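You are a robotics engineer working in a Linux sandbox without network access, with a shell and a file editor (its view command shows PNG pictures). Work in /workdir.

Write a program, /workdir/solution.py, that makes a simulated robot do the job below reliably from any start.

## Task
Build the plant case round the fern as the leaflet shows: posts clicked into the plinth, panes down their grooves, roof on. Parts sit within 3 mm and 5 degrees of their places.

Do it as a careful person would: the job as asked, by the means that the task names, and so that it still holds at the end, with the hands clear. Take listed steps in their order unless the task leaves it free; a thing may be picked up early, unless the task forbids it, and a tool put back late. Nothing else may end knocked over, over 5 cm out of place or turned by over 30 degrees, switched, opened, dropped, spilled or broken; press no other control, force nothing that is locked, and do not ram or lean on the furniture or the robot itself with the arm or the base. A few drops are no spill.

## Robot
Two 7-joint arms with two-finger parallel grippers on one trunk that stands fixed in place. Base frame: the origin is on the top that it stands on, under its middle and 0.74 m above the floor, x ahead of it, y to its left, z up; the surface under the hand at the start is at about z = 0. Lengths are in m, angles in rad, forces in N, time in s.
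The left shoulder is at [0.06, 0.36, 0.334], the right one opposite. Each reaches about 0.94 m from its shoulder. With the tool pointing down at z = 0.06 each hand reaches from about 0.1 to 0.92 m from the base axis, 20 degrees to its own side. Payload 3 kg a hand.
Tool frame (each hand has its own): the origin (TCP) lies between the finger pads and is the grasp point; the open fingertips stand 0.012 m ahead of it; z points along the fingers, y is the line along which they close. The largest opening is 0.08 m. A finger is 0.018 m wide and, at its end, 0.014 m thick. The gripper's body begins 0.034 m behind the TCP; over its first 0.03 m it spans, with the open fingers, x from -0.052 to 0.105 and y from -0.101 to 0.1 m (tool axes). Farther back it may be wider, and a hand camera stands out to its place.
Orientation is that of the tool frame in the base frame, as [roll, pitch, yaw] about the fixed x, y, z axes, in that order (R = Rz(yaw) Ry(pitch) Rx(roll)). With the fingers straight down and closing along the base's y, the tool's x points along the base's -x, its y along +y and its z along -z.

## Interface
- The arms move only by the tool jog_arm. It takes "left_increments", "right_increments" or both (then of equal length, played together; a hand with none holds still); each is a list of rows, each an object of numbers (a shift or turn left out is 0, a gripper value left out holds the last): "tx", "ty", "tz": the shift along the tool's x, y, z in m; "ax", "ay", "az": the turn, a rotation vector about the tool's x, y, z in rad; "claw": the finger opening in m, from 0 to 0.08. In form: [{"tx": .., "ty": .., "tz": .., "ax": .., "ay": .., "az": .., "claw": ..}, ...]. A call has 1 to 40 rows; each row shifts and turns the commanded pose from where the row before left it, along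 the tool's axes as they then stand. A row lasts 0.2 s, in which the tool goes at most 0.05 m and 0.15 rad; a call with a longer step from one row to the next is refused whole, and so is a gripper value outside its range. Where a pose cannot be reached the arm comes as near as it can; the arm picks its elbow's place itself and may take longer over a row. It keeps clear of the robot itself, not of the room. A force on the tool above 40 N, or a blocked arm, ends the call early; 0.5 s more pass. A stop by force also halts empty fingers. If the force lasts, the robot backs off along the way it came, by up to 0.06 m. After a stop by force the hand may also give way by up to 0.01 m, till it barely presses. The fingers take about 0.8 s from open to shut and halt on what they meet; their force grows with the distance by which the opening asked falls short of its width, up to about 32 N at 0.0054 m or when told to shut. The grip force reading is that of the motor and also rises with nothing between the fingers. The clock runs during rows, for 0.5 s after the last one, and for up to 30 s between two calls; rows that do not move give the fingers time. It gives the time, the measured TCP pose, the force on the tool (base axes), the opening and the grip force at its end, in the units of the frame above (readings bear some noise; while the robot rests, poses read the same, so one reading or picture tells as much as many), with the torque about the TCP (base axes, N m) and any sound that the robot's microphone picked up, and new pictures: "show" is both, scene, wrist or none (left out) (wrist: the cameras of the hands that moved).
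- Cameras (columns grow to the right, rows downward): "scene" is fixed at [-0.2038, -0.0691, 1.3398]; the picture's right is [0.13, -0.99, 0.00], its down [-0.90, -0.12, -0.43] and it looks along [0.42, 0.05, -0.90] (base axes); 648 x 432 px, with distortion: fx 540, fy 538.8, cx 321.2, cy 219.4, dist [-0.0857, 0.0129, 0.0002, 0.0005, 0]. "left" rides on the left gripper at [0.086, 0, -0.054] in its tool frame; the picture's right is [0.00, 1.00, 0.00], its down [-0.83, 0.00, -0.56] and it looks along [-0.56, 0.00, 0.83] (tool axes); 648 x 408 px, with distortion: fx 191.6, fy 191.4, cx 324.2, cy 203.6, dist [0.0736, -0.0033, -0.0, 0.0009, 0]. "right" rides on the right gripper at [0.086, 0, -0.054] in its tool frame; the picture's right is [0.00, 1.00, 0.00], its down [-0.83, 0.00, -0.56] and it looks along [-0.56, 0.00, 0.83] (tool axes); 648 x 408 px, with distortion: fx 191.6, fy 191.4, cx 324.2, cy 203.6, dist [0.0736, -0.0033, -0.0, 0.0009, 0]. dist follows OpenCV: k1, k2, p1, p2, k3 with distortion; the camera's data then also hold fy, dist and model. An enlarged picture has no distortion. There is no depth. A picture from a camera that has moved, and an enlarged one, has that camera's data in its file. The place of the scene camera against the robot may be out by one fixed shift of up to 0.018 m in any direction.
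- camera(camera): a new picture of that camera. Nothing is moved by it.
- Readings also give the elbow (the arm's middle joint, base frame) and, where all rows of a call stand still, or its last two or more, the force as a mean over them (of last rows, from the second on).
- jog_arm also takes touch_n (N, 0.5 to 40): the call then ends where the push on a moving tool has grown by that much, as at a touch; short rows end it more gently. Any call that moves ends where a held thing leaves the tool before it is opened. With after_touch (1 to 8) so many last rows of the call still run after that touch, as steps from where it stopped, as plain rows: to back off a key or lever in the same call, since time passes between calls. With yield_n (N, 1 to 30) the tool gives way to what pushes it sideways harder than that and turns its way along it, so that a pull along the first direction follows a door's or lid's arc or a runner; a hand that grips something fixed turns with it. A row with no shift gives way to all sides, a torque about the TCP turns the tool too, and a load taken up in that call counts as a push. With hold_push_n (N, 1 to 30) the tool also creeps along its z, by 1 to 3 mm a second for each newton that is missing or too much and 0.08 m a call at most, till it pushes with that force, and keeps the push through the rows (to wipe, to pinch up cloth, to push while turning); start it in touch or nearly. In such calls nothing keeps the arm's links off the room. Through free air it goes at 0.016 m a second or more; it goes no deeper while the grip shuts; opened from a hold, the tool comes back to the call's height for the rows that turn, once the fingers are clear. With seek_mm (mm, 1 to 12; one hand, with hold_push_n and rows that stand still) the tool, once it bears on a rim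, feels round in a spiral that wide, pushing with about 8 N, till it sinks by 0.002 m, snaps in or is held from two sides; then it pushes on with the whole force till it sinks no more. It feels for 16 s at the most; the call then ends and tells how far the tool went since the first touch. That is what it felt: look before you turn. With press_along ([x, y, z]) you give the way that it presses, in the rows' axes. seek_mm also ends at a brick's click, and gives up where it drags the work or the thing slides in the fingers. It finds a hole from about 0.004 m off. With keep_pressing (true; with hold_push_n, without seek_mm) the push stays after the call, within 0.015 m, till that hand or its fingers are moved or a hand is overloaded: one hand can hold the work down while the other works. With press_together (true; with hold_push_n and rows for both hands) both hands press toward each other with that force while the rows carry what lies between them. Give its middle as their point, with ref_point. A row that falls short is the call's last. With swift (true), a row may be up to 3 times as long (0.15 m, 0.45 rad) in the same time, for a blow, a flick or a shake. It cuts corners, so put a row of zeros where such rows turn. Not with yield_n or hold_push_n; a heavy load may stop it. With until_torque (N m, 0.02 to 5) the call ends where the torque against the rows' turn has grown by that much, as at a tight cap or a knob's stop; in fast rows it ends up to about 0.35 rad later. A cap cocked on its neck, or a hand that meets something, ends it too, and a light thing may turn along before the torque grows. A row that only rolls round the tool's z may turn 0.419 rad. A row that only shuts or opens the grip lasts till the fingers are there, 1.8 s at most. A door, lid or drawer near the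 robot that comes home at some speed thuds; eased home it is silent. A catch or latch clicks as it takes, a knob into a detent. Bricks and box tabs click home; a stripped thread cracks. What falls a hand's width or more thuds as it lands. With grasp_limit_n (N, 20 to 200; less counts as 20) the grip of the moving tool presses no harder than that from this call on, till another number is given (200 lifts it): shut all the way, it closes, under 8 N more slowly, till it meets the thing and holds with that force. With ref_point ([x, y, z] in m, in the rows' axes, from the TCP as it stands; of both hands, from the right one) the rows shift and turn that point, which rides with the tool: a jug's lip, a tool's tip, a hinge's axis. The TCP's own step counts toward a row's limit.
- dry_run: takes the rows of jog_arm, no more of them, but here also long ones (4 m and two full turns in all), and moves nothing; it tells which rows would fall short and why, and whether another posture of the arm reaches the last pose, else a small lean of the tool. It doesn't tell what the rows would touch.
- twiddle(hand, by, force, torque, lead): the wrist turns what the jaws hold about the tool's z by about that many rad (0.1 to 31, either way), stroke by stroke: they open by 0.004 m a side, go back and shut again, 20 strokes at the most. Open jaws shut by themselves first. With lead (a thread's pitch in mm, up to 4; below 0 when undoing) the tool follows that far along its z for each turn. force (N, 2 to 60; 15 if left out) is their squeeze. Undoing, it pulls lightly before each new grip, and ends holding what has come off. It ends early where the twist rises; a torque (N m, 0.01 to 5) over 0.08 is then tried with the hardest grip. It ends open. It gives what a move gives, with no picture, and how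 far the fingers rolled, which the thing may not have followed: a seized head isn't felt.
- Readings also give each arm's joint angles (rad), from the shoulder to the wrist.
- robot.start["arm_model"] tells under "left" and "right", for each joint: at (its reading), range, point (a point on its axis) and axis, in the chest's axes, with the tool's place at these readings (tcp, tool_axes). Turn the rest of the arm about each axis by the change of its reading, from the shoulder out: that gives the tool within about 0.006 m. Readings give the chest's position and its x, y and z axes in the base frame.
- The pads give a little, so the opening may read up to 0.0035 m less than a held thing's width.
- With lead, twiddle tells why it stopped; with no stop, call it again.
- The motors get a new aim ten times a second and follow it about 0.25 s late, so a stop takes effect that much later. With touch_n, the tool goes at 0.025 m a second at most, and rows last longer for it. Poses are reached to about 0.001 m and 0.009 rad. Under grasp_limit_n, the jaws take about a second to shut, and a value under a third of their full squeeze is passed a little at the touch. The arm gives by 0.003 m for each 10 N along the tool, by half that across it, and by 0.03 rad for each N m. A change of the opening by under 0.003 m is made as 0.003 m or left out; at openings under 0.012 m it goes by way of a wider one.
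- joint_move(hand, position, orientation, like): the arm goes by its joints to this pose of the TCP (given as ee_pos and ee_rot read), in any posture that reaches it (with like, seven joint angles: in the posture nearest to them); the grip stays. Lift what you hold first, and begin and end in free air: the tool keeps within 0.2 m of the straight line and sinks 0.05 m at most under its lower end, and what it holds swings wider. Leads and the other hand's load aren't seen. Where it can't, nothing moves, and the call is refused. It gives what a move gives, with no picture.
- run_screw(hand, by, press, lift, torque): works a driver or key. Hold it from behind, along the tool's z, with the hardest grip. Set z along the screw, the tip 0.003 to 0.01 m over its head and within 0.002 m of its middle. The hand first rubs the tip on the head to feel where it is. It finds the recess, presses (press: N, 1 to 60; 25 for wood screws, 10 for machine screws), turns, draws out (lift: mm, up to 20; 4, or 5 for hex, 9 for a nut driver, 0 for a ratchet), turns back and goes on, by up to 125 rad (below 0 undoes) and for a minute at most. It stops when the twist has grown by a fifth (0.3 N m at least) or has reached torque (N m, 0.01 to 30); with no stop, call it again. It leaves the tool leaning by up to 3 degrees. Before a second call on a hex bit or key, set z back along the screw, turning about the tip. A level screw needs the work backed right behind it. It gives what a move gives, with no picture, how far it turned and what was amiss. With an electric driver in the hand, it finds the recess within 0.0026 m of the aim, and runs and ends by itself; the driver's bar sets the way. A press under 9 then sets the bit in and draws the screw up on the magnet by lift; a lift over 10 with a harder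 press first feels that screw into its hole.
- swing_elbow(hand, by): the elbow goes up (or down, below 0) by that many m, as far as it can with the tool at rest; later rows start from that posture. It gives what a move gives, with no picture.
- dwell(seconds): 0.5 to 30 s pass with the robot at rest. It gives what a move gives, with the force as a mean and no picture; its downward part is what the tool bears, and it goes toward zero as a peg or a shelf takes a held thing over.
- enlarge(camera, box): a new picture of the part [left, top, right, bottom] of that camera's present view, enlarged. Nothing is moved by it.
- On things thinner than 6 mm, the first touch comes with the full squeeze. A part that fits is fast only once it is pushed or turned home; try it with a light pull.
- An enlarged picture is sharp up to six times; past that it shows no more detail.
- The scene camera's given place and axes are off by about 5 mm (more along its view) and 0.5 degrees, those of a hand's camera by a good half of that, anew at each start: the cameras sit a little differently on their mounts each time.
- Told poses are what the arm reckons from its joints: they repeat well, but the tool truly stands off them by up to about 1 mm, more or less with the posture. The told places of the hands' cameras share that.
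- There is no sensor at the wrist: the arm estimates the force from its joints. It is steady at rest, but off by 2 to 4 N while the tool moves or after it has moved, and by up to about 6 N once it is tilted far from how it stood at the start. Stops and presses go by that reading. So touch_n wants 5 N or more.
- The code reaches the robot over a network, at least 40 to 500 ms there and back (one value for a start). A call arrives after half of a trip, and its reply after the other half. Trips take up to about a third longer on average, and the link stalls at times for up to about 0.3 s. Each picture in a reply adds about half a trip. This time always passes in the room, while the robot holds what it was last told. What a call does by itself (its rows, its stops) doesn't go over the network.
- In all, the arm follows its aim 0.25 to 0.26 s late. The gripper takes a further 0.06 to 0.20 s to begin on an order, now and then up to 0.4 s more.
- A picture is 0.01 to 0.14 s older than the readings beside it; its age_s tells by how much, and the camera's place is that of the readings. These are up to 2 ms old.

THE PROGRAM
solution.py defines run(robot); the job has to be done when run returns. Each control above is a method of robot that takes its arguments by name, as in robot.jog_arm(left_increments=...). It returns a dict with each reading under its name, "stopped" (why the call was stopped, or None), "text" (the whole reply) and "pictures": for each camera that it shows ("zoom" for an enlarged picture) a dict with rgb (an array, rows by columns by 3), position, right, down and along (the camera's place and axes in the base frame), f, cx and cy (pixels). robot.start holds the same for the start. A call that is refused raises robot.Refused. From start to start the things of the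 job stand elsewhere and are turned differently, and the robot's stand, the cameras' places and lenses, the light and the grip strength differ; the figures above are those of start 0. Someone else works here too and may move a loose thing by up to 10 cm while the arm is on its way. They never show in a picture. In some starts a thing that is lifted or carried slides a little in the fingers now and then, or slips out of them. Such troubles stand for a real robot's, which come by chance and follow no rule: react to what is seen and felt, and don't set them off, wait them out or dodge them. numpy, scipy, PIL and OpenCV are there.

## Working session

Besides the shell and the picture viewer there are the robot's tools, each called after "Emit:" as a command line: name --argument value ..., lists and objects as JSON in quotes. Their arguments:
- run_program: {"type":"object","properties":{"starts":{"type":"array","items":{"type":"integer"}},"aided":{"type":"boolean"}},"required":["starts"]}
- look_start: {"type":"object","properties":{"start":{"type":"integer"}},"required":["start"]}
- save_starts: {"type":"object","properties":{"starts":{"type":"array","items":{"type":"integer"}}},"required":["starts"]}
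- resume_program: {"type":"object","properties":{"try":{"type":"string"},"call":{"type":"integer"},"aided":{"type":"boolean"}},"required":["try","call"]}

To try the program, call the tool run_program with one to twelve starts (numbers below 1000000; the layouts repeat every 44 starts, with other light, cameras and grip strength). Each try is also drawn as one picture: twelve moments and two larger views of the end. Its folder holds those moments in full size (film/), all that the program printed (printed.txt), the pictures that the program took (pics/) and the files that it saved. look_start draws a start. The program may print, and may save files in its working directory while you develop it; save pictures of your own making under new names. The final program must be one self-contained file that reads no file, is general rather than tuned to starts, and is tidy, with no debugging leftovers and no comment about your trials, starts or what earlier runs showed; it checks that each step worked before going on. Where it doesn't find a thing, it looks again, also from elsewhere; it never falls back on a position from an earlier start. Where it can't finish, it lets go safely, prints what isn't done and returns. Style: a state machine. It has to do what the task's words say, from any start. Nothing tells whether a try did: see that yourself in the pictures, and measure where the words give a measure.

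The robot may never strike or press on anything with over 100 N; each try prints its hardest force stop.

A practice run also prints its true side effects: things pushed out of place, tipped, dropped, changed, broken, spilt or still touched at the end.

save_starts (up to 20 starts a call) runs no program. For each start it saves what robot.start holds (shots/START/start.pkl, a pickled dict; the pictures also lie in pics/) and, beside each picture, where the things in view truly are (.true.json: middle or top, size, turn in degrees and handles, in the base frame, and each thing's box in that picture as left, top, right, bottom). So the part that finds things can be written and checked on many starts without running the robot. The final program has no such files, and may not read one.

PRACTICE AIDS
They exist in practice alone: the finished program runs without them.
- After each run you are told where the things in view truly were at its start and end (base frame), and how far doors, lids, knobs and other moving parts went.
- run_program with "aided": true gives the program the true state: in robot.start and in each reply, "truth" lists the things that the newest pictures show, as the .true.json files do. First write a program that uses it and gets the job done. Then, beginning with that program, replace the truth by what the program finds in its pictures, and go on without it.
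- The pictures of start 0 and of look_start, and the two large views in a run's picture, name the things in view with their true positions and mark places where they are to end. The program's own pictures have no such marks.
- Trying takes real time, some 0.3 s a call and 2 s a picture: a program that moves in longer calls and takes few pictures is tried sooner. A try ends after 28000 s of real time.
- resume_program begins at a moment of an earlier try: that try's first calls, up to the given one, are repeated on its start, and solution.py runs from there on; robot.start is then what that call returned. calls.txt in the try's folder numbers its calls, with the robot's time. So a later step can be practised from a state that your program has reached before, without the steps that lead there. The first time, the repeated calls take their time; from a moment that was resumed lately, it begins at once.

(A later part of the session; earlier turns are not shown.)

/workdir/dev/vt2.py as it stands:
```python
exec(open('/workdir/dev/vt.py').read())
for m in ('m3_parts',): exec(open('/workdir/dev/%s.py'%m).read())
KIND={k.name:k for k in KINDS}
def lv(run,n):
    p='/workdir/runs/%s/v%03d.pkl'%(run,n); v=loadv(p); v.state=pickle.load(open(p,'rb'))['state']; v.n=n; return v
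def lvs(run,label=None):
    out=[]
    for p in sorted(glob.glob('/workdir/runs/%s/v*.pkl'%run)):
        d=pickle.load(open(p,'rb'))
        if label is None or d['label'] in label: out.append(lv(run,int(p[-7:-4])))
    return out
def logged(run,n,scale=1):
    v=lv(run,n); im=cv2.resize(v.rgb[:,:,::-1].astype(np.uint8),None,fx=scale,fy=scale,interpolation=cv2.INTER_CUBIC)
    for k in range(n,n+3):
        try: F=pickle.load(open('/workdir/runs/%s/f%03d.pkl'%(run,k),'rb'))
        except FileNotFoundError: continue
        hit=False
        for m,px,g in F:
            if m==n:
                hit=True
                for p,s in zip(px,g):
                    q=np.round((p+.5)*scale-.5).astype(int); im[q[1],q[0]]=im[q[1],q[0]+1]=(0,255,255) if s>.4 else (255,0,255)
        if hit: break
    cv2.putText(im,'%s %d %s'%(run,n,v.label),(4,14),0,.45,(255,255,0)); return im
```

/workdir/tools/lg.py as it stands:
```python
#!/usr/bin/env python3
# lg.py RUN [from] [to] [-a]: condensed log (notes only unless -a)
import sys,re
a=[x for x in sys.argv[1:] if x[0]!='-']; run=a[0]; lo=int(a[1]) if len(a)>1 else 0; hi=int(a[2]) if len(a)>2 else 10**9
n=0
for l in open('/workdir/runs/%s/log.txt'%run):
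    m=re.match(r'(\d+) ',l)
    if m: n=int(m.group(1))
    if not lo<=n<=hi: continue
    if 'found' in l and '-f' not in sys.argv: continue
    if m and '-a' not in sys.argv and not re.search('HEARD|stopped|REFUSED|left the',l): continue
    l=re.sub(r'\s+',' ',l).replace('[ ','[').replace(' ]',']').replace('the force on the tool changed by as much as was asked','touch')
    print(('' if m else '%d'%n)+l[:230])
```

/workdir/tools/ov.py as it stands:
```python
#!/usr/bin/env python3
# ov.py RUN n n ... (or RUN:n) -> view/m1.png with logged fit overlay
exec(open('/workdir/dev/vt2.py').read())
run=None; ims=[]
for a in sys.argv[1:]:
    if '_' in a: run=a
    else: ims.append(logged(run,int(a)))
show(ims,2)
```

```bash
cd /workdir && for s in 28 1 41 20 16 33; do echo == $s; grep -A2 "# both.*pane held" runs/020_start$s/log.txt | grep "truth.*pane" | head -12 | sed 's/.*mine-true//' | awk '{printf "%s |", $0}' | sed 's/yaw [-0-9.]* //g; s/  */ /g'; echo; done; python3 tools/ov.py 020_start37 178 179 020_start28 $(grep -B2 "# both.*pane held" runs/020_start28/log.txt | head -2 | cut -d' ' -f1) 020_start1 $(grep -B2 "# both.*short pane held" runs/020_start1/log.txt | head -2 | cut -d' ' -f1)
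```

```text
== 28
 [3.2 0.1 0.4] tilt 2.0 | [ 1.7 -0.3 -0.1] tilt 1.1 | [ 1.4 -0.1 0.1] tilt 0.2 | [ 4. 0.5 -0.8] tilt 1.5 | [0.9 0.4 0.4] tilt 1.5 | [ 1.2 -0.1 0.1] tilt 0.2 | [ 3.7 0.7 -1.1] tilt 1.7 | [ 2.2 -0. 0.1] tilt 1.4 | [2. 0.1 0.6] tilt 0.5 | [ 2.9 0.8 -0.7] tilt 2.4 | [ 1.1 -0.2 -0. ] tilt 1.5 | [1.8 0.2 0.2] tilt 0.3 |
== 1
 [-0.1 1.2 1.3] tilt 0.5 | [0.8 0.2 1. ] tilt 0.2 | [0.4 0.9 1.4] tilt 0.3 | [0.2 1.1 1.1] tilt 0.1 | [-0.1 -0.1 1.1] tilt 0.4 | [-0.2 0.1 1.1] tilt 0.4 | [0.3 0.3 1.1] tilt 0.4 | [-0.4 -0.2 0.3] tilt 0.1 | [0.6 0.2 1. ] tilt 0.2 | [ 0.1 -0.2 0.8] tilt 0.1 | [ 0.2 -0.2 1. ] tilt 0.4 | [-0.3 0.2 0.5] tilt 0.3 |
== 41
 [0.1 0.4 1.6] tilt 0.3 | [ 0.4 -0.1 1. ] tilt 0.4 | [ 0.5 -0.5 0.8] tilt 0.2 | [ 0.5 -0.6 0.2] tilt 0.2 | [0.5 1. 1.8] tilt 0.2 | [0.7 0.9 2.1] tilt 0.0 | [0.4 1. 1.8] tilt 0.2 | [0.2 1.2 1.7] tilt 0.2 | [-0.3 1.3 2.4] tilt 0.1 | [0.4 0.8 3.1] tilt 0.2 | [0.4 0.7 3.2] tilt 0.0 | [0.1 1.1 2.8] tilt 0.1 |
== 20
 [ 1.2 0.5 -0.5] tilt 1.1 | [0.8 0.1 0.2] tilt 0.9 | [ 0.8 -0.5 -0.1] tilt 0.3 | [0.6 0.1 0.5] tilt 0.5 | [-0.2 -4.4 0.5] tilt 3.3 | [ 1.3 -6.2 1.1] tilt 2.8 | [ 4.5 -8. 1.1] tilt 2.7 | [ 5.3 -12. 2.4] tilt 2.6 | [ 6.9 -13.8 3.5] tilt 2.4 | [ 7.9 -16.6 3.6] tilt 2.6 | [ 8.3 -19.6 4.3] tilt 2.8 | [ 9.8 -23.2 6.7] tilt 2.6 |
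== 16
 [ 1.3 -0.3 1.2] tilt 0.9 | [ 1.7 -0.5 1.5] tilt 0.5 | [ 1.1 -0.7 0.9] tilt 0.3 | [ 2.3 -0.5 0.6] tilt 1.2 | [ 1.3 -0.8 0.3] tilt 0.6 | [ 1. -0.2 0.6] tilt 0.1 | [ 2.2 -0.2 -1.2] tilt 1.5 | [ 1.2 -0.5 0.7] tilt 0.9 | [ 1.6 -0.4 0.6] tilt 0.3 | [ 2.9 -0.3 0.4] tilt 1.6 | [ 0.9 -0.5 -0.2] tilt 1.1 | [ 0.7 -1. 1.1] tilt 0.1 |
== 33
 [ 1.2 -2. 0.3] tilt 0.1 | [ 1.2 -1.2 -0.2] tilt 0.2 | [ 0.5 -2.4 -1.5] tilt 1.5 | [ 1.3 -0.9 -0.7] tilt 1.6 | [ 1. -1.2 -0.4] tilt 0.2 | [0.6 0.8 1.6] tilt 0.0 | [0.8 0.2 0.9] tilt 0.1 | [-0.8 0.5 2.2] tilt 0.4 | [-0.8 -0.1 2.4] tilt 0.1 |
```

View /workdir/view/m1.png

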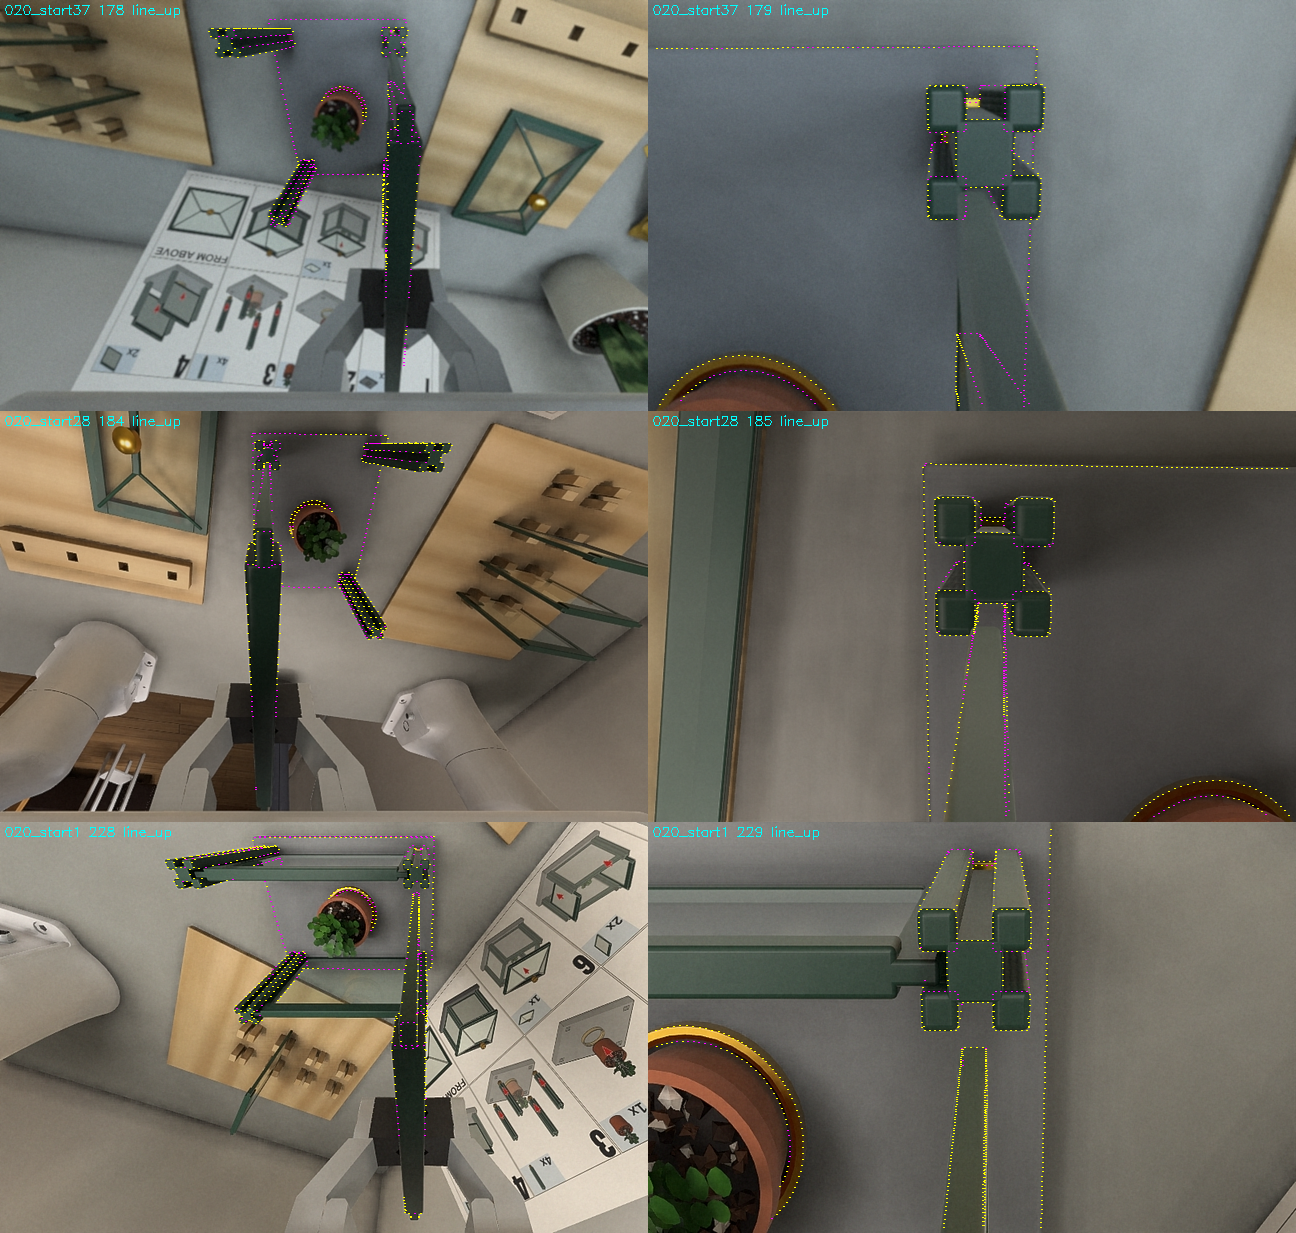

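```bash
cd /workdir && for s in 1 41 16 33; do echo == $s; grep -B1 "# lowered" runs/020_start$s/log.txt | tail -n +16 | grep -v "^--" | awk '/lowered/{print "   ->",$3; next}{printf "%s z=%s %s %s %s %s %s", $1,$9,$13,$14,$15,$16,$NF}' | head -5; done; echo; python3 tools/lg.py 020_start20 196 240 -a | grep -v "truth slate\|enlarge" | cut -c1-200 | head -42
```

```text
== 1
183 z=0.1456] F [-0.7, 0.7, 1.9] asked   -> 0.0002
208 z=0.1459] F [-1.4, 1.3, 2.3] asked   -> -0.0002
235 z=0.1979] F [0.4, 1.8, -1.8] asked   -> 0.0519
243 z=0.2795] F [1.3, -2.2, -0.4] asked   -> 0.1332
251 z=0.2817] F [2.2, -0.9, 0.8] asked   -> 0.1356
== 41
167 z=0.1463] F [0.0, 0.0, 0.7] asked   -> 0.0002
190 z=0.1464] F [0.4, 1.3, -1.0] asked   -> 0.0001
216 z=0.1758] F [1.8, -0.3, -0.3] asked   -> 0.0304
224 z=0.1468] F [1.4, -0.8, 1.6] asked   -> 0.0010
246 z=0.1583] F [0.2, -1.5, 0.0] asked   -> 0.0142
== 16
173 z=0.188] F [0.0, -0.5, -0.9] asked   -> 0.0426
186 z=0.1568] F [-1.1, -0.5, -3.0] asked   -> 0.0107
199 z=0.2475] F [-0.4, 0.6, -0.8] asked   -> 0.1013
212 z=0.1457] F [-0.5, -1.3, 0.7] asked   -> -0.0004
237 z=0.2607] F [-0.7, 1.2, -2.0] asked   -> 0.1145
== 33
233 z=0.1455] F [-0.7, 0.4, 0.5] asked   -> -0.0008
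261 z=0.1453] F [0.1, -0.5, 1.3] asked   -> -0.0010
287 z=0.1461] F [-1.2, 0.8, 1.6] asked   -> 0.0006
310 z=0.1465] F [0.0, 0.6, 1.5] asked   -> 0.0021
328 z=0.2162] F [-0.1, 0.0, 3.1] asked   -> -0.0008

196 # both <case [298.4 -80.1 0.6] rot [-0.11 -0. 29.87] sup 0.52/87> <long pane held [0. 0.8 123.3] rot [-179.9 -0.23 -179.69] sup 0.44/18> 
196 truth long pane [0.26, -0.033, 0.238] yaw 30.0 tilt 0 mine-true [0.8 -0.5 -0.1] yaw -150.1 tilt 0.3 
197 line_up jog right t 288.1 [0.2682, -0.0278, 0.2862] [-3.138, 0.002, 0.527] F [-0.3, -1.1, -0.2] o 0.0081 {'e': '-0.0 -0.1 -0.5'} 
198 lower jog right t 296.4 [0.2683, -0.0276, 0.1456] [-3.138, 0.0, 0.527] F [-1.3, -0.7, 5.2] o 0.0081 {'touch_n': 6, 'e': '0.1 0.1 4.3'} stopped in row 37 (right hand): touch 
198 # lowered -0.0001 
199 release jog right t 297.5 [0.2683, -0.0277, 0.1455] [-3.138, 0.0, 0.527] F [0.4, 0.6, 0.8] o 0.03 {'e': '0.1 -0.0 -0.1'} 
200 release jog right t 299.1 [0.2682, -0.0279, 0.2156] [-3.138, 0.0, 0.527] F [-0.4, -0.7, -1.3] o 0.03 {'e': '-0.0 -0.2 0.0'} 
202 # check <case [298.2 -79.9 0.6] rot [-0.05 -0.04 29.9] sup 0.57/142> <long pane [268.3 -28.6 22.9] rot [0.11 0.18 -150.04] sup 0.54/26> [0.4 0.6 0.3] rot [0.06 0.13 0.06] 
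202 truth long pane [0.268, -0.028, 0.088] yaw 30.0 tilt 0 mine-true [0. -0.6 0.4] yaw -150.0 tilt 0.2 
202 # plan long pane right 2.1435 [0. 0. 123.] rot [180. 0. 180.] 
203 approach joi right t 303.0 [0.4353, -0.378, 0.2023] [3.138, 0.0, -1.573] F [-0.7, 0.1, 0.1] o 0.03 {'e': '0.3 -0.0 0.3'} 
204 approach jog right t 303.8 [0.4353, -0.3783, 0.2022] [3.138, -0.002, -1.569] F [-0.2, -0.6, -0.3] o 0.03 {'e': '0.3 -0.3 0.2'} 
205 sight jog right t 304.9 [0.3846, -0.378, 0.2217] [3.14, -0.002, -1.571] F [-0.3, 0.3, -0.3] o 0.03 {'e': '-0.4 -0.0 -0.3'} 
207 sight jog right t 306.2 [0.4356, -0.3778, 0.2022] [3.137, -0.002, -1.569] F [-0.6, -0.4, 0.0] o 0.03 {'e': '0.6 0.2 0.2'} 
208 # sight <long pane [435.9 -375.1 9.3] rot [-1.37 -0.13 89.75] sup 0.61/0> 
208 truth long pane [0.434, -0.375, 0.075] yaw -90.0 tilt 1 mine-true [0.3 -0.3 -0.3] yaw 89.8 tilt 1.4 
209 sight jog right t 307.8 [0.4334, -0.3752, 0.2022] [-3.117, 0.004, -1.578] F [-0.2, -0.3, -0.1] o 0.03 {'touch_n': 10, 'e': '0.5 0.2 -0.0'} 
210 take jog right t 311.2 [0.4332, -0.3755, 0.1327] [-3.117, 0.004, -1.578] F [-0.7, 0.1, -0.7] o 0.03 {'touch_n': 8, 'e': '0.3 -0.1 0.5'} 
211 take jog right t 312.5 [0.4331, -0.3756, 0.1329] [-3.119, 0.004, -1.578] F [-0.9, 0.2, -0.6] o 0.0081 {'e': '0.2 -0.2 0.7'} 
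212 take jog right t 314.1 [0.4325, -0.3756, 0.1827] [-3.117, 0.004, -1.578] F [0.5, 0.3, -3.0] o 0.0081 {'e': '-0.4 -0.2 0.5'} 
213 carry_over joi right t 315.9 [0.4403, -0.2792, 0.299] [-3.039, -0.168, -0.737] F [0.1, -0.4, -1.9] o 0.0081 {'e': '0.1 0.8 0.3'} 
214 carry_over joi right t 318.0 [0.3278, -0.1317, 0.3113] [-3.141, -0.002, 0.525] F [0.7, -1.6, -2.9] o 0.0081 {'e': '-0.2 0.1 0.6'} 
216 # both <case [299.3 -79.7 0.9] rot [-0.09 -0.06 29.99] sup 0.52/86> <long pane held [0.9 0.8 123.3] rot [-179.88 -0.37 -178.95] sup 0.45/25> 
216 truth long pane [0.328, -0.132, 0.253] yaw 30.0 tilt 1 mine-true [0.6 0.1 0.5] yaw -151.0 tilt 0.5 
217 line_up jog right t 320.2 [0.321, -0.1357, 0.296] [3.14, 0.004, 0.539] F [-0.6, -0.4, -0.2] o 0.0081 {'e': '0.0 -0.2 -0.3'} 
218 line_up jog right t 321.0 [0.3211, -0.1358, 0.2962] [3.14, 0.004, 0.538] F [-0.6, -0.3, -0.2] o 0.0081 {'e': '0.4 -0.3 -0.1'} 
219 line_up camera {'camera': 'right'} 
220 # both <case [299.2 -79.7 0.8] rot [-0.1 -0.06 29.98] sup 0.51/84> <long pane held [-3.3 7.1 123.1] rot [-177. 0.83 -179.42] sup 0.52/21> 
220 truth long pane [0.321, -0.136, 0.238] yaw 31.0 tilt 0 mine-true [-0.2 -4.4 0.5] yaw -149.8 tilt 3.3 
221 line_up jog right t 323.0 [0.3223, -0.1346, 0.2969] [-3.093, -0.016, 0.529] F [-0.5, -0.1, -1.3] o 0.0081 {'e': '-0.1 0.0 0.6'} 
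222 line_up jog right t 323.9 [0.3224, -0.1347, 0.2967] [-3.094, -0.016, 0.53] F [-0.6, 0.0, -1.2] o 0.0081 {'e': '0.5 -0.2 0.4'} 
223 line_up camera {'camera': 'right'} 
224 # both <case [299.2 -80.1 1.] rot [-0.14 -0.03 29.96] sup 0.52/85> <long pane held [-3.3 12.5 122.6] rot [-174.47 0.96 -177.54] sup 0.37/22> 
224 truth long pane [0.322, -0.132, 0.238] yaw 30.0 tilt 3 mine-true [1.3 -6.2 1.1] yaw -152.0 tilt 2.8 
225 line_up jog right t 325.9 [0.3217, -0.1356, 0.2963] [-3.049, -0.017, 0.566] F [0.2, 0.4, -1.3] o 0.0081 {'e': '-0.1 -0.1 -0.1'} 
226 line_up jog right t 326.8 [0.3218, -0.1356, 0.2968] [-3.047, -0.018, 0.566] F [-0.2, 0.7, -1.4] o 0.0081 {'e': '0.1 -0.6 0.4'} 
227 line_up camera {'camera': 'right'} 
228 # both <case [299. -80. 0.7] rot [-0.13 0. 29.98] sup 0.53/89> <long pane held [-2.4 18.3 120.9] rot [-171.85 0.34 -176.24] sup 0.38/23> 
228 truth long pane [0.319, -0.131, 0.239] yaw 32.0 tilt 5 mine-true [4.5 -8. 1.1] yaw -151.3 tilt 2.7 
229 line_up jog right t 328.9 [0.3288, -0.1308, 0.2862] [-3.002, -0.019, 0.59] F [0.1, 0.3, 0.4] o 0.0081 {'e': '0.1 -0.1 0.1'} 
230 line_up jog right t 329.7 [0.3293, -0.131, 0.2859] [-3.0, -0.017, 0.588] F [-0.6, 0.1, -0.4] o 0.0081 {'e': '1.0 -0.3 -0.2'} 
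231 lower jog right t 333.9 [0.3277, -0.1306, 0.2252] [-2.985, -0.01, 0.571] F [-2.6, 4.2, -1.0] o 0.0081 {'touch_n': 6, 'e': '-0.6 0.1 84.9'} stopped in row 17 (right hand): touch 
```

```bash
cd /workdir && python3 tools/lg.py 020_start1 226 252 -a | grep -v "enlarge" | cut -c1-190; grep -n "^235 \|^243 " runs/020_start1/log.txt | cut -c150-400
```

```text
226 carry_over joi left t 361.1 [0.3356, -0.3097, 0.3013] [3.141, 0.173, 1.684] F [0.4, -1.1, -0.2] o 0.008 {'e': '0.5 -0.0 0.7'} 
227 carry_over joi left t 363.8 [0.4545, 0.0067, 0.3101] [-3.136, 0.002, 2.14] F [1.2, -1.5, -1.6] o 0.008 {'e': '0.3 -0.9 -0.4'} 
229 # both <case [385.9 -37.2 0.8] rot [-0.02 0.1 32.71] sup 0.59/114> <short pane held [0.8 -0.1 123.5] rot [179.96 -0.14 179.9] sup 0.64/31> 
229 truth slate plinth [0.386, -0.036, 0.015] yaw 33.0 tilt 0 mine-true [-0.1 -1.1 0.8] yaw 32.7 tilt 0.1 
229 truth short pane [0.454, 0.007, 0.251] yaw -57.0 tilt 0 mine-true [-0.1 -0.1 1.1] yaw -57.3 tilt 0.4 
230 line_up jog left t 366.5 [0.459, -0.0019, 0.2963] [-3.136, 0.002, 2.14] F [1.1, 0.1, -0.7] o 0.008 {'e': '-0.0 -0.4 0.1'} 
232 # both <case [385.9 -37.1 0.4] rot [-0.07 0.1 32.66] sup 0.58/116> <short pane held [1.6 0.8 123.7] rot [-179.93 -0.46 179.95] sup 0.66/31> 
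232 truth slate plinth [0.386, -0.036, 0.015] yaw 33.0 tilt 0 mine-true [-0.1 -1.1 0.4] yaw 32.7 tilt 0.1 
232 truth short pane [0.459, -0.001, 0.237] yaw -57.0 tilt 0 mine-true [-0.2 0.1 1.1] yaw -57.3 tilt 0.4 
233 line_up jog left t 368.5 [0.4529, 0.0051, 0.2878] [3.138, 0.007, 2.138] F [0.5, -0.3, -1.5] o 0.008 {'e': '-0.0 -0.2 0.8'} 
234 line_up jog left t 369.3 [0.4529, 0.0052, 0.2876] [3.138, 0.006, 2.14] F [0.7, -0.4, -1.4] o 0.008 {'e': '0.3 0.4 0.6'} 
235 lower jog left t 374.8 [0.4529, 0.0051, 0.1979] [3.142, 0.005, 2.14] F [0.4, 1.8, -1.8] o 0.008 {'touch_n': 6, 'e': '0.3 0.3 57.6'} stopped in row 24 (left hand): touch 
235 # lowered 0.0519 
236 lower jog left t 376.6 [0.4532, 0.0037, 0.2984] [-3.14, 0.01, 2.14] F [1.9, 0.5, -1.0] o 0.008 {'e': '0.6 -1.1 -0.6'} 
238 # both <case [385.9 -37.1 0.6] rot [-0.02 0.09 32.73] sup 0.59/119> <short pane held [1.3 0.8 123.8] rot [-179.75 -0.25 179.84] sup 0.65/32> 
238 truth slate plinth [0.386, -0.036, 0.015] yaw 33.0 tilt 0 mine-true [-0.1 -1.1 0.6] yaw 32.7 tilt 0.1 
238 truth short pane [0.453, 0.004, 0.239] yaw -57.0 tilt 0 mine-true [0.3 0.3 1.1] yaw -57.2 tilt 0.4 
239 line_up jog left t 378.6 [0.4579, -0.0027, 0.2955] [-3.14, 0.009, 2.14] F [0.4, -1.6, -2.5] o 0.008 {'e': '0.3 -1.0 -0.8'} 
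241 # both <case [385.5 -37.1 0.8] rot [-0.03 0.11 32.73] sup 0.60/118> <short pane held [1.6 0.4 123.7] rot [-179.83 -0.47 179.82] sup 0.68/30> 
241 truth slate plinth [0.386, -0.036, 0.015] yaw 33.0 tilt 0 mine-true [-0.5 -1.1 0.8] yaw 32.7 tilt 0.1 
241 truth short pane [0.458, -0.002, 0.237] yaw -57.0 tilt 0 mine-true [-0.4 -0.2 0.3] yaw -57.2 tilt 0.1 
242 line_up jog left t 380.5 [0.4539, 0.0045, 0.2872] [-3.14, 0.01, 2.14] F [1.2, -1.6, -0.6] o 0.008 {'e': '0.9 -1.1 -0.1'} 
243 lower jog left t 381.9 [0.4537, 0.0053, 0.2795] [-3.139, 0.007, 2.14] F [1.3, -2.2, -0.4] o 0.008 {'touch_n': 6, 'e': '0.7 -0.3 138.1'} stopped in row 4 (left hand): touch 
243 # lowered 0.1332 
244 lower jog left t 382.7 [0.4537, 0.0051, 0.3002] [-3.14, 0.01, 2.14] F [-1.5, -1.2, -1.6] o 0.008 {'e': '0.7 -0.5 0.9'} 
246 # both <case [386. -37.1 0.5] rot [-0.05 0.1 32.72] sup 0.59/118> <short pane held [1.3 -0. 123.7] rot [179.93 -0.58 179.82] sup 0.66/32> 
246 truth slate plinth [0.386, -0.036, 0.015] yaw 33.0 tilt 0 mine-true [-0. -1.1 0.5] yaw 32.7 tilt 0.1 
246 truth short pane [0.453, 0.005, 0.241] yaw -57.0 tilt 0 mine-true [0.6 0.2 1.] yaw -57.2 tilt 0.2 
247 line_up jog left t 384.8 [0.4591, -0.0025, 0.2961] [-3.14, 0.009, 2.14] F [1.7, -0.1, -0.4] o 0.008 {'e': '0.7 -1.1 0.0'} 
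249 # both <case [386.1 -37.2 0.4] rot [-0.03 0.1 32.76] sup 0.59/118> <short pane held [1.3 0.3 123.8] rot [179.98 -0.41 179.88] sup 0.69/30> 
249 truth slate plinth [0.386, -0.036, 0.015] yaw 33.0 tilt 0 mine-true [0.1 -1.2 0.4] yaw 32.8 tilt 0.1 
249 truth short pane [0.459, -0.002, 0.237] yaw -57.0 tilt 0 mine-true [0.1 -0.2 0.8] yaw -57.3 tilt 0.1 
250 line_up jog left t 386.7 [0.4543, 0.0046, 0.2882] [-3.14, 0.01, 2.14] F [2.3, -2.2, -0.3] o 0.008 {'e': '0.8 -0.3 1.1'} 
251 lower jog left t 388.1 [0.4545, 0.0038, 0.2817] [-3.14, 0.01, 2.14] F [2.2, -0.9, 0.8] o 0.008 {'touch_n': 6, 'e': '1.0 -1.1 141.7'} stopped in row 4 (left hand): touch 
251 # lowered 0.1356 
252 lower jog left t 388.9 [0.4543, 0.0037, 0.2988] [-3.14, 0.01, 2.14] F [0.4, -0.5, -2.6] o 0.008 {'e': '0.8 -1.2 -0.3'} 
n row 24 (left hand): the force on the tool changed by as much as was asked 
ed in row 4 (left hand): the force on the tool changed by as much as was asked 
```

```bash
cd /workdir && for r in 017_start37 017_start16 020_start1 020_start41 020_start16; do echo == $r; grep -A2 "# check.*<post" runs/$r/log.txt | grep -v "slate\|^--" | sed 's/.*> \[/[/; s/.*truth corner post//' | paste - - | sed 's/  */ /g' | cut -c1-170; done; python3 tools/ov.py 020_start1 231 232 248 249
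```

```text
== 017_start37
[ 0. -0.2 -0.2] rot [-0.08 0.33 -0.12]	 [0.488, -0.024, 0.082] yaw 12.0 tilt 0 mine-true [-1. -0.5 -1.3] yaw 11.7 tilt 0.3
[ 1.4 0.2 -0.3] rot [ 0.12 -0.39 0.31]	 [0.463, 0.093, 0.082] yaw -168.0 tilt 0 mine-true [-1.3 -1.4 0.2] yaw -168.0 tilt 0.3
[1. 0.4 0.3] rot [ 0.05 -0.44 0.43]	 [0.306, 0.061, 0.082] yaw -168.0 tilt 0 mine-true [-1. -2.1 0.6] yaw -167.9 tilt 0.4
[ 1. -0.3 0.4] rot [ 0.06 -0.41 -0.01]	 [0.331, -0.057, 0.082] yaw -78.0 tilt 0 mine-true [-1.2 -0.2 0.5] yaw 11.8 tilt 0.4
== 017_start16
[ 0.3 -0.1 -0.4] rot [-0.02 0.33 0.21]	 [0.388, -0.114, 0.082] yaw -4.0 tilt 0 mine-true [ 1.2 0.5 -0.4] yaw -4.1 tilt 0.3
[-0. 0.2 0. ] rot [ 0.07 0.23 -0.05]	 [0.397, 0.005, 0.082] yaw -94.0 tilt 0 mine-true [ 0.7 -0.1 0.5] yaw 85.2 tilt 0.1
[1.1 0.3 1. ] rot [-0.02 -0.51 0.16]	 [0.238, 0.017, 0.082] yaw 176.0 tilt 0 mine-true [-0.1 0.3 0.9] yaw 175.4 tilt 0.5
[ 1.3 0.1 -0.1] rot [-0.19 -0.47 0.21]	 [0.229, -0.103, 0.082] yaw -3.0 tilt 0 mine-true [0.5 0. 0.8] yaw 86.0 tilt 0.6
== 020_start1
[0.1 0. 0.1] rot [-0.06 0.32 0.23]	 [0.421, 0.058, 0.082] yaw -148.0 tilt 0 mine-true [1.2 0.1 0.2] yaw 32.5 tilt 0.4
[-0.1 -0. -0.3] rot [-0.11 0.05 0.04]	 [0.486, -0.044, 0.082] yaw -147.0 tilt 0 mine-true [0.3 0.1 0.5] yaw -147.4 tilt 0.1
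[ 1. -0.1 0.4] rot [ 0.07 -0.44 -0.23]	 [0.35, -0.13, 0.082] yaw -148.0 tilt 0 mine-true [ 0.8 -0. 1. ] yaw -57.7 tilt 0.5
[-0. -0. -0.1] rot [-0.08 0.12 -0. ]	 [0.286, -0.029, 0.082] yaw -57.0 tilt 0 mine-true [1.1 0.9 0.2] yaw 32.7 tilt 0.3
== 020_start41
[-0.1 -0.2 0.2] rot [-0.12 0.3 0.01]	 [0.442, -0.129, 0.082] yaw -17.0 tilt 0 mine-true [-0.9 -0.6 0. ] yaw -17.4 tilt 0.4
[-0.4 -0.1 0.4] rot [ 0.11 0.07 -0.01]	 [0.477, -0.015, 0.082] yaw 163.0 tilt 0 mine-true [ 1.1 -0.5 0.5] yaw 162.7 tilt 0.1
[1. 0.1 0.5] rot [-0.08 -0.39 0.17]	 [0.324, 0.033, 0.082] yaw 163.0 tilt 0 mine-true [ 0.3 -0.8 0.9] yaw 162.9 tilt 0.5
[ 1.2 -0.1 0.6] rot [ 0.06 -0.42 -0.06]	 [0.289, -0.082, 0.082] yaw -107.0 tilt 0 mine-true [-0.7 -0.2 1.6] yaw -17.4 tilt 0.4
== 020_start16
[ 0. -0.2 0.3] rot [-0.09 0.28 0.27]	 [0.388, -0.114, 0.082] yaw -4.0 tilt 0 mine-true [ 1.2 0.5 -0. ] yaw -4.0 tilt 0.3
[0.6 0. 0.4] rot [ 0.23 -0.36 -0.01]	 [0.397, 0.006, 0.082] yaw 176.0 tilt 0 mine-true [ 0.3 -0.8 0.9] yaw 175.6 tilt 0.3
[-0.3 0.3 0.3] rot [0.01 0.1 0.1 ]	 [0.237, 0.017, 0.082] yaw 176.0 tilt 0 mine-true [ 1. -0.1 0.9] yaw 175.6 tilt 0.3
[-0.1 0. 0.2] rot [ 0.11 -0.01 -0.07]	 [0.229, -0.103, 0.082] yaw -94.0 tilt 0 mine-true [0.3 0.4 1. ] yaw -4.0 tilt 0.2
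```

View /workdir/view/m1.png

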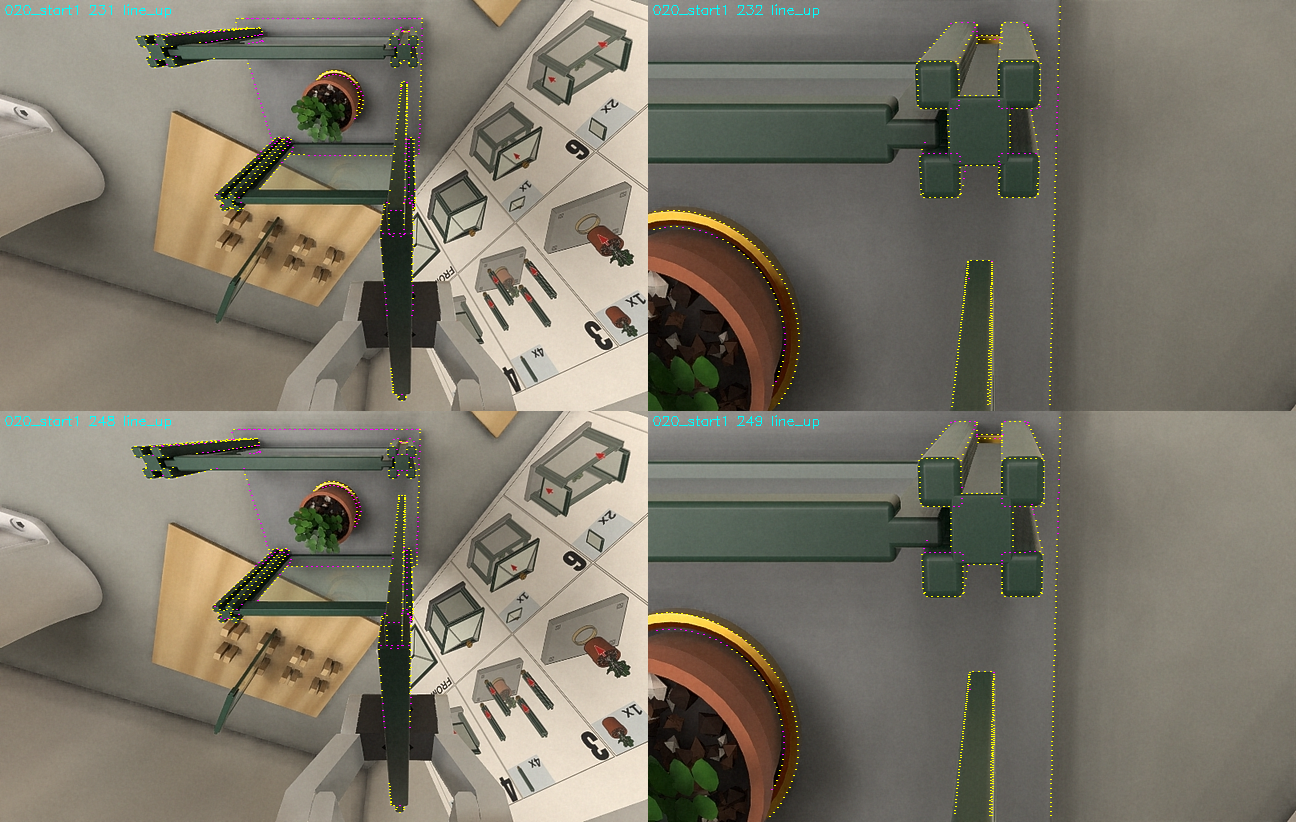

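```bash
cd /workdir && n=$(grep -n "was stopped on its way" runs/020_start24/log.txt | head -1 | cut -d: -f1); sed -n "$((n-9)),$((n+4))p" runs/020_start24/log.txt | cut -c1-330; grep -A11 "survey camera" runs/020_start24/log.txt | grep "found post\|found fern" | tail -3; grep "plan post" runs/020_start24/log.txt | tail -2; grep -A1 "# sight" runs/020_start24/log.txt | tail -2; echo; python3 tools/lg.py 020_start33 31 80 | cut -c1-200 | grep -v "truth slate" | head -30
```

```text
79 approach jog right t 130.6 [0.2191, 0.2523, 0.2169] [3.14, -0.437, 1.573] F [1.1, -0.1, 1.2] o 0.04 {'e': '0.1 0.3 -0.1'}  
80 sight enlarge {'camera': 'right', 'box': [263, 194, 379, 267]} 
  # sight <post [214.  249.2  11.7] rot [  0.05  -0.47 -89.88] sup 0.54/0>
    truth corner post [0.215, 0.25, 0.087] yaw -90.0 tilt 0 mine-true [-1.1 -0.2 -0.3] yaw -89.9 tilt 0.5
81 sight jog right t 132.1 [0.2139, 0.25, 0.2166] [3.14, -0.428, 1.574] F [2.0, 0.4, 0.4] o 0.04 {'touch_n': 10, 'e': '0.1 -0.3 -0.1'}  
82 take jog right t 135.5 [0.214, 0.2504, 0.1462] [3.14, -0.428, 1.574] F [2.2, 0.1, 1.4] o 0.04 {'touch_n': 8, 'e': '0.2 0.1 -0.5'}  
83 take jog right t 136.5 [0.2141, 0.2504, 0.1461] [3.14, -0.428, 1.574] F [1.9, 0.2, 1.5] o 0.0179 {'e': '0.3 0.1 -0.6'}  
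84 take jog right t 137.9 [0.2146, 0.2505, 0.1961] [3.14, -0.428, 1.574] F [1.5, 0.7, 0.5] o 0.0179 {'e': '0.8 0.2 -0.6'}  
85 carry_over joi right t 139.9 [0.3571, 0.2098, 0.2923] [-3.1, -0.63, 1.031] F [0.2, 0.1, 1.2] o 0.0 {'e': '-101.9 71.3 -120.9'} stopped (right hand): the held thing left the tool HEARD thud
!! carry_over: the right arm was stopped on its way
86 recover jog right t 141.1 [0.3554, 0.2109, 0.2905] [-3.101, -0.628, 1.035] F [1.5, 3.1, 2.1] o 0.04 {'e': '-1.7 1.1 -1.8'}  
87 recover jog right t 142.2 [0.3548, 0.211, 0.3403] [-3.101, -0.628, 1.033] F [1.9, -1.1, 1.3] o 0.04 {'e': '-2.3 1.2 -1.5'}  
88 survey joi right t 145.0 [0.5489, -0.057, 0.5765] [-2.533, -0.176, -1.131] F [1.2, -0.2, 2.5] o 0.04 {'e': '0.5 -0.6 0.6'}  
89 survey joi right t 147.8 [0.3925, -0.3605, 0.7929] [-3.141, 0.644, -3.138] F [0.6, -1.2, 3.2] o 0.04 {'e': '-0.1 -0.6 0.3'}  
  # found post 0.4942 [ 597. -240.   12.] rot [0. 0. 0.]
  # found post 0.9379 [219. 387.  12.] rot [0. 0. 0.]
  # found post 0.4227 [186. 561.  12.] rot [0. 0. 0.]
  # plan post right 1.8572 [  0.   0. 135.] rot [180. -45. 180.]
  # plan post left 1.7135 [  0.   0. 135.] rot [180. -45. 180.]
  # sight <post [215.1 390.8  12.4] rot [ 0.18 -0.42  0.45] sup 0.67/0>
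    truth corner post [0.215, 0.39, 0.087] yaw -90.0 tilt 0 mine-true [-0.4  0.6  0.4] yaw 0.4 tilt 0.5

31 # calibrated left <case [324.3 -84. -0.2] rot [-0.1 -0.04 64.67] sup 0.61/103> [-2. 0.9 -3.] rot [0.02 -0.03 0.04] 
31 # plan fern left 3.7933 [0. 0. 42.] rot [0. -52. 0.] 
35 # sight <fern [178.4 -118.8 26.] rot [0. -89.8 8.12] sup 0.53/0> 
35 truth potted button fern [0.128, -0.126, 0.027] yaw -82.0 tilt 90 mine-true [0.4 0. -0.8] yaw 8.1 tilt 89.8 
37 # sight <fern [178.7 -118.7 25.9] rot [0.02 -89.81 8.12] sup 0.57/0> 
37 truth potted button fern [0.128, -0.126, 0.027] yaw -82.0 tilt 90 mine-true [0.7 0.1 -0.9] yaw 8.1 tilt 89.8 
39 take jog left t 86.8 [0.1377, -0.1247, 0.0295] [-3.138, -0.663, -3.0] F [-3.1, 0.5, -0.2] o 0.0739 {'touch_n': 8, 'e': '0.5 -0.0 3.5'} stopped in row 8 (left hand): touch 
39!! take: the hand met something at the fern 
55 # plan fern right 3.0471 [0. 0. 42.] rot [0. -52. 0.] 
58 # sight <fern [172.1 -121.5 25.8] rot [0. -89.96 8.18] sup 0.53/0> 
58 truth potted button fern [0.12, -0.128, 0.027] yaw -82.0 tilt 90 mine-true [2.1 -0.7 -1.2] yaw 8.2 tilt 90.0 
60 # sight <fern [172. -121.2 25.8] rot [-0.02 -89.93 8.17] sup 0.51/0> 
60 truth potted button fern [0.12, -0.128, 0.027] yaw -82.0 tilt 90 mine-true [2. -0.4 -1.1] yaw 8.2 tilt 89.9 
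62 take jog right t 137.5 [0.1314, -0.127, 0.0293] [3.14, -0.662, -2.998] F [1.1, 0.2, 1.0] o 0.0739 {'touch_n': 8, 'e': '0.9 0.2 3.5'} stopped in row 8 (right hand): touch 
62!! take: the hand met something at the fern 
80 # plan fern right 3.8852 [0. 0. 20.] rot [0. -52. 0.] 
```

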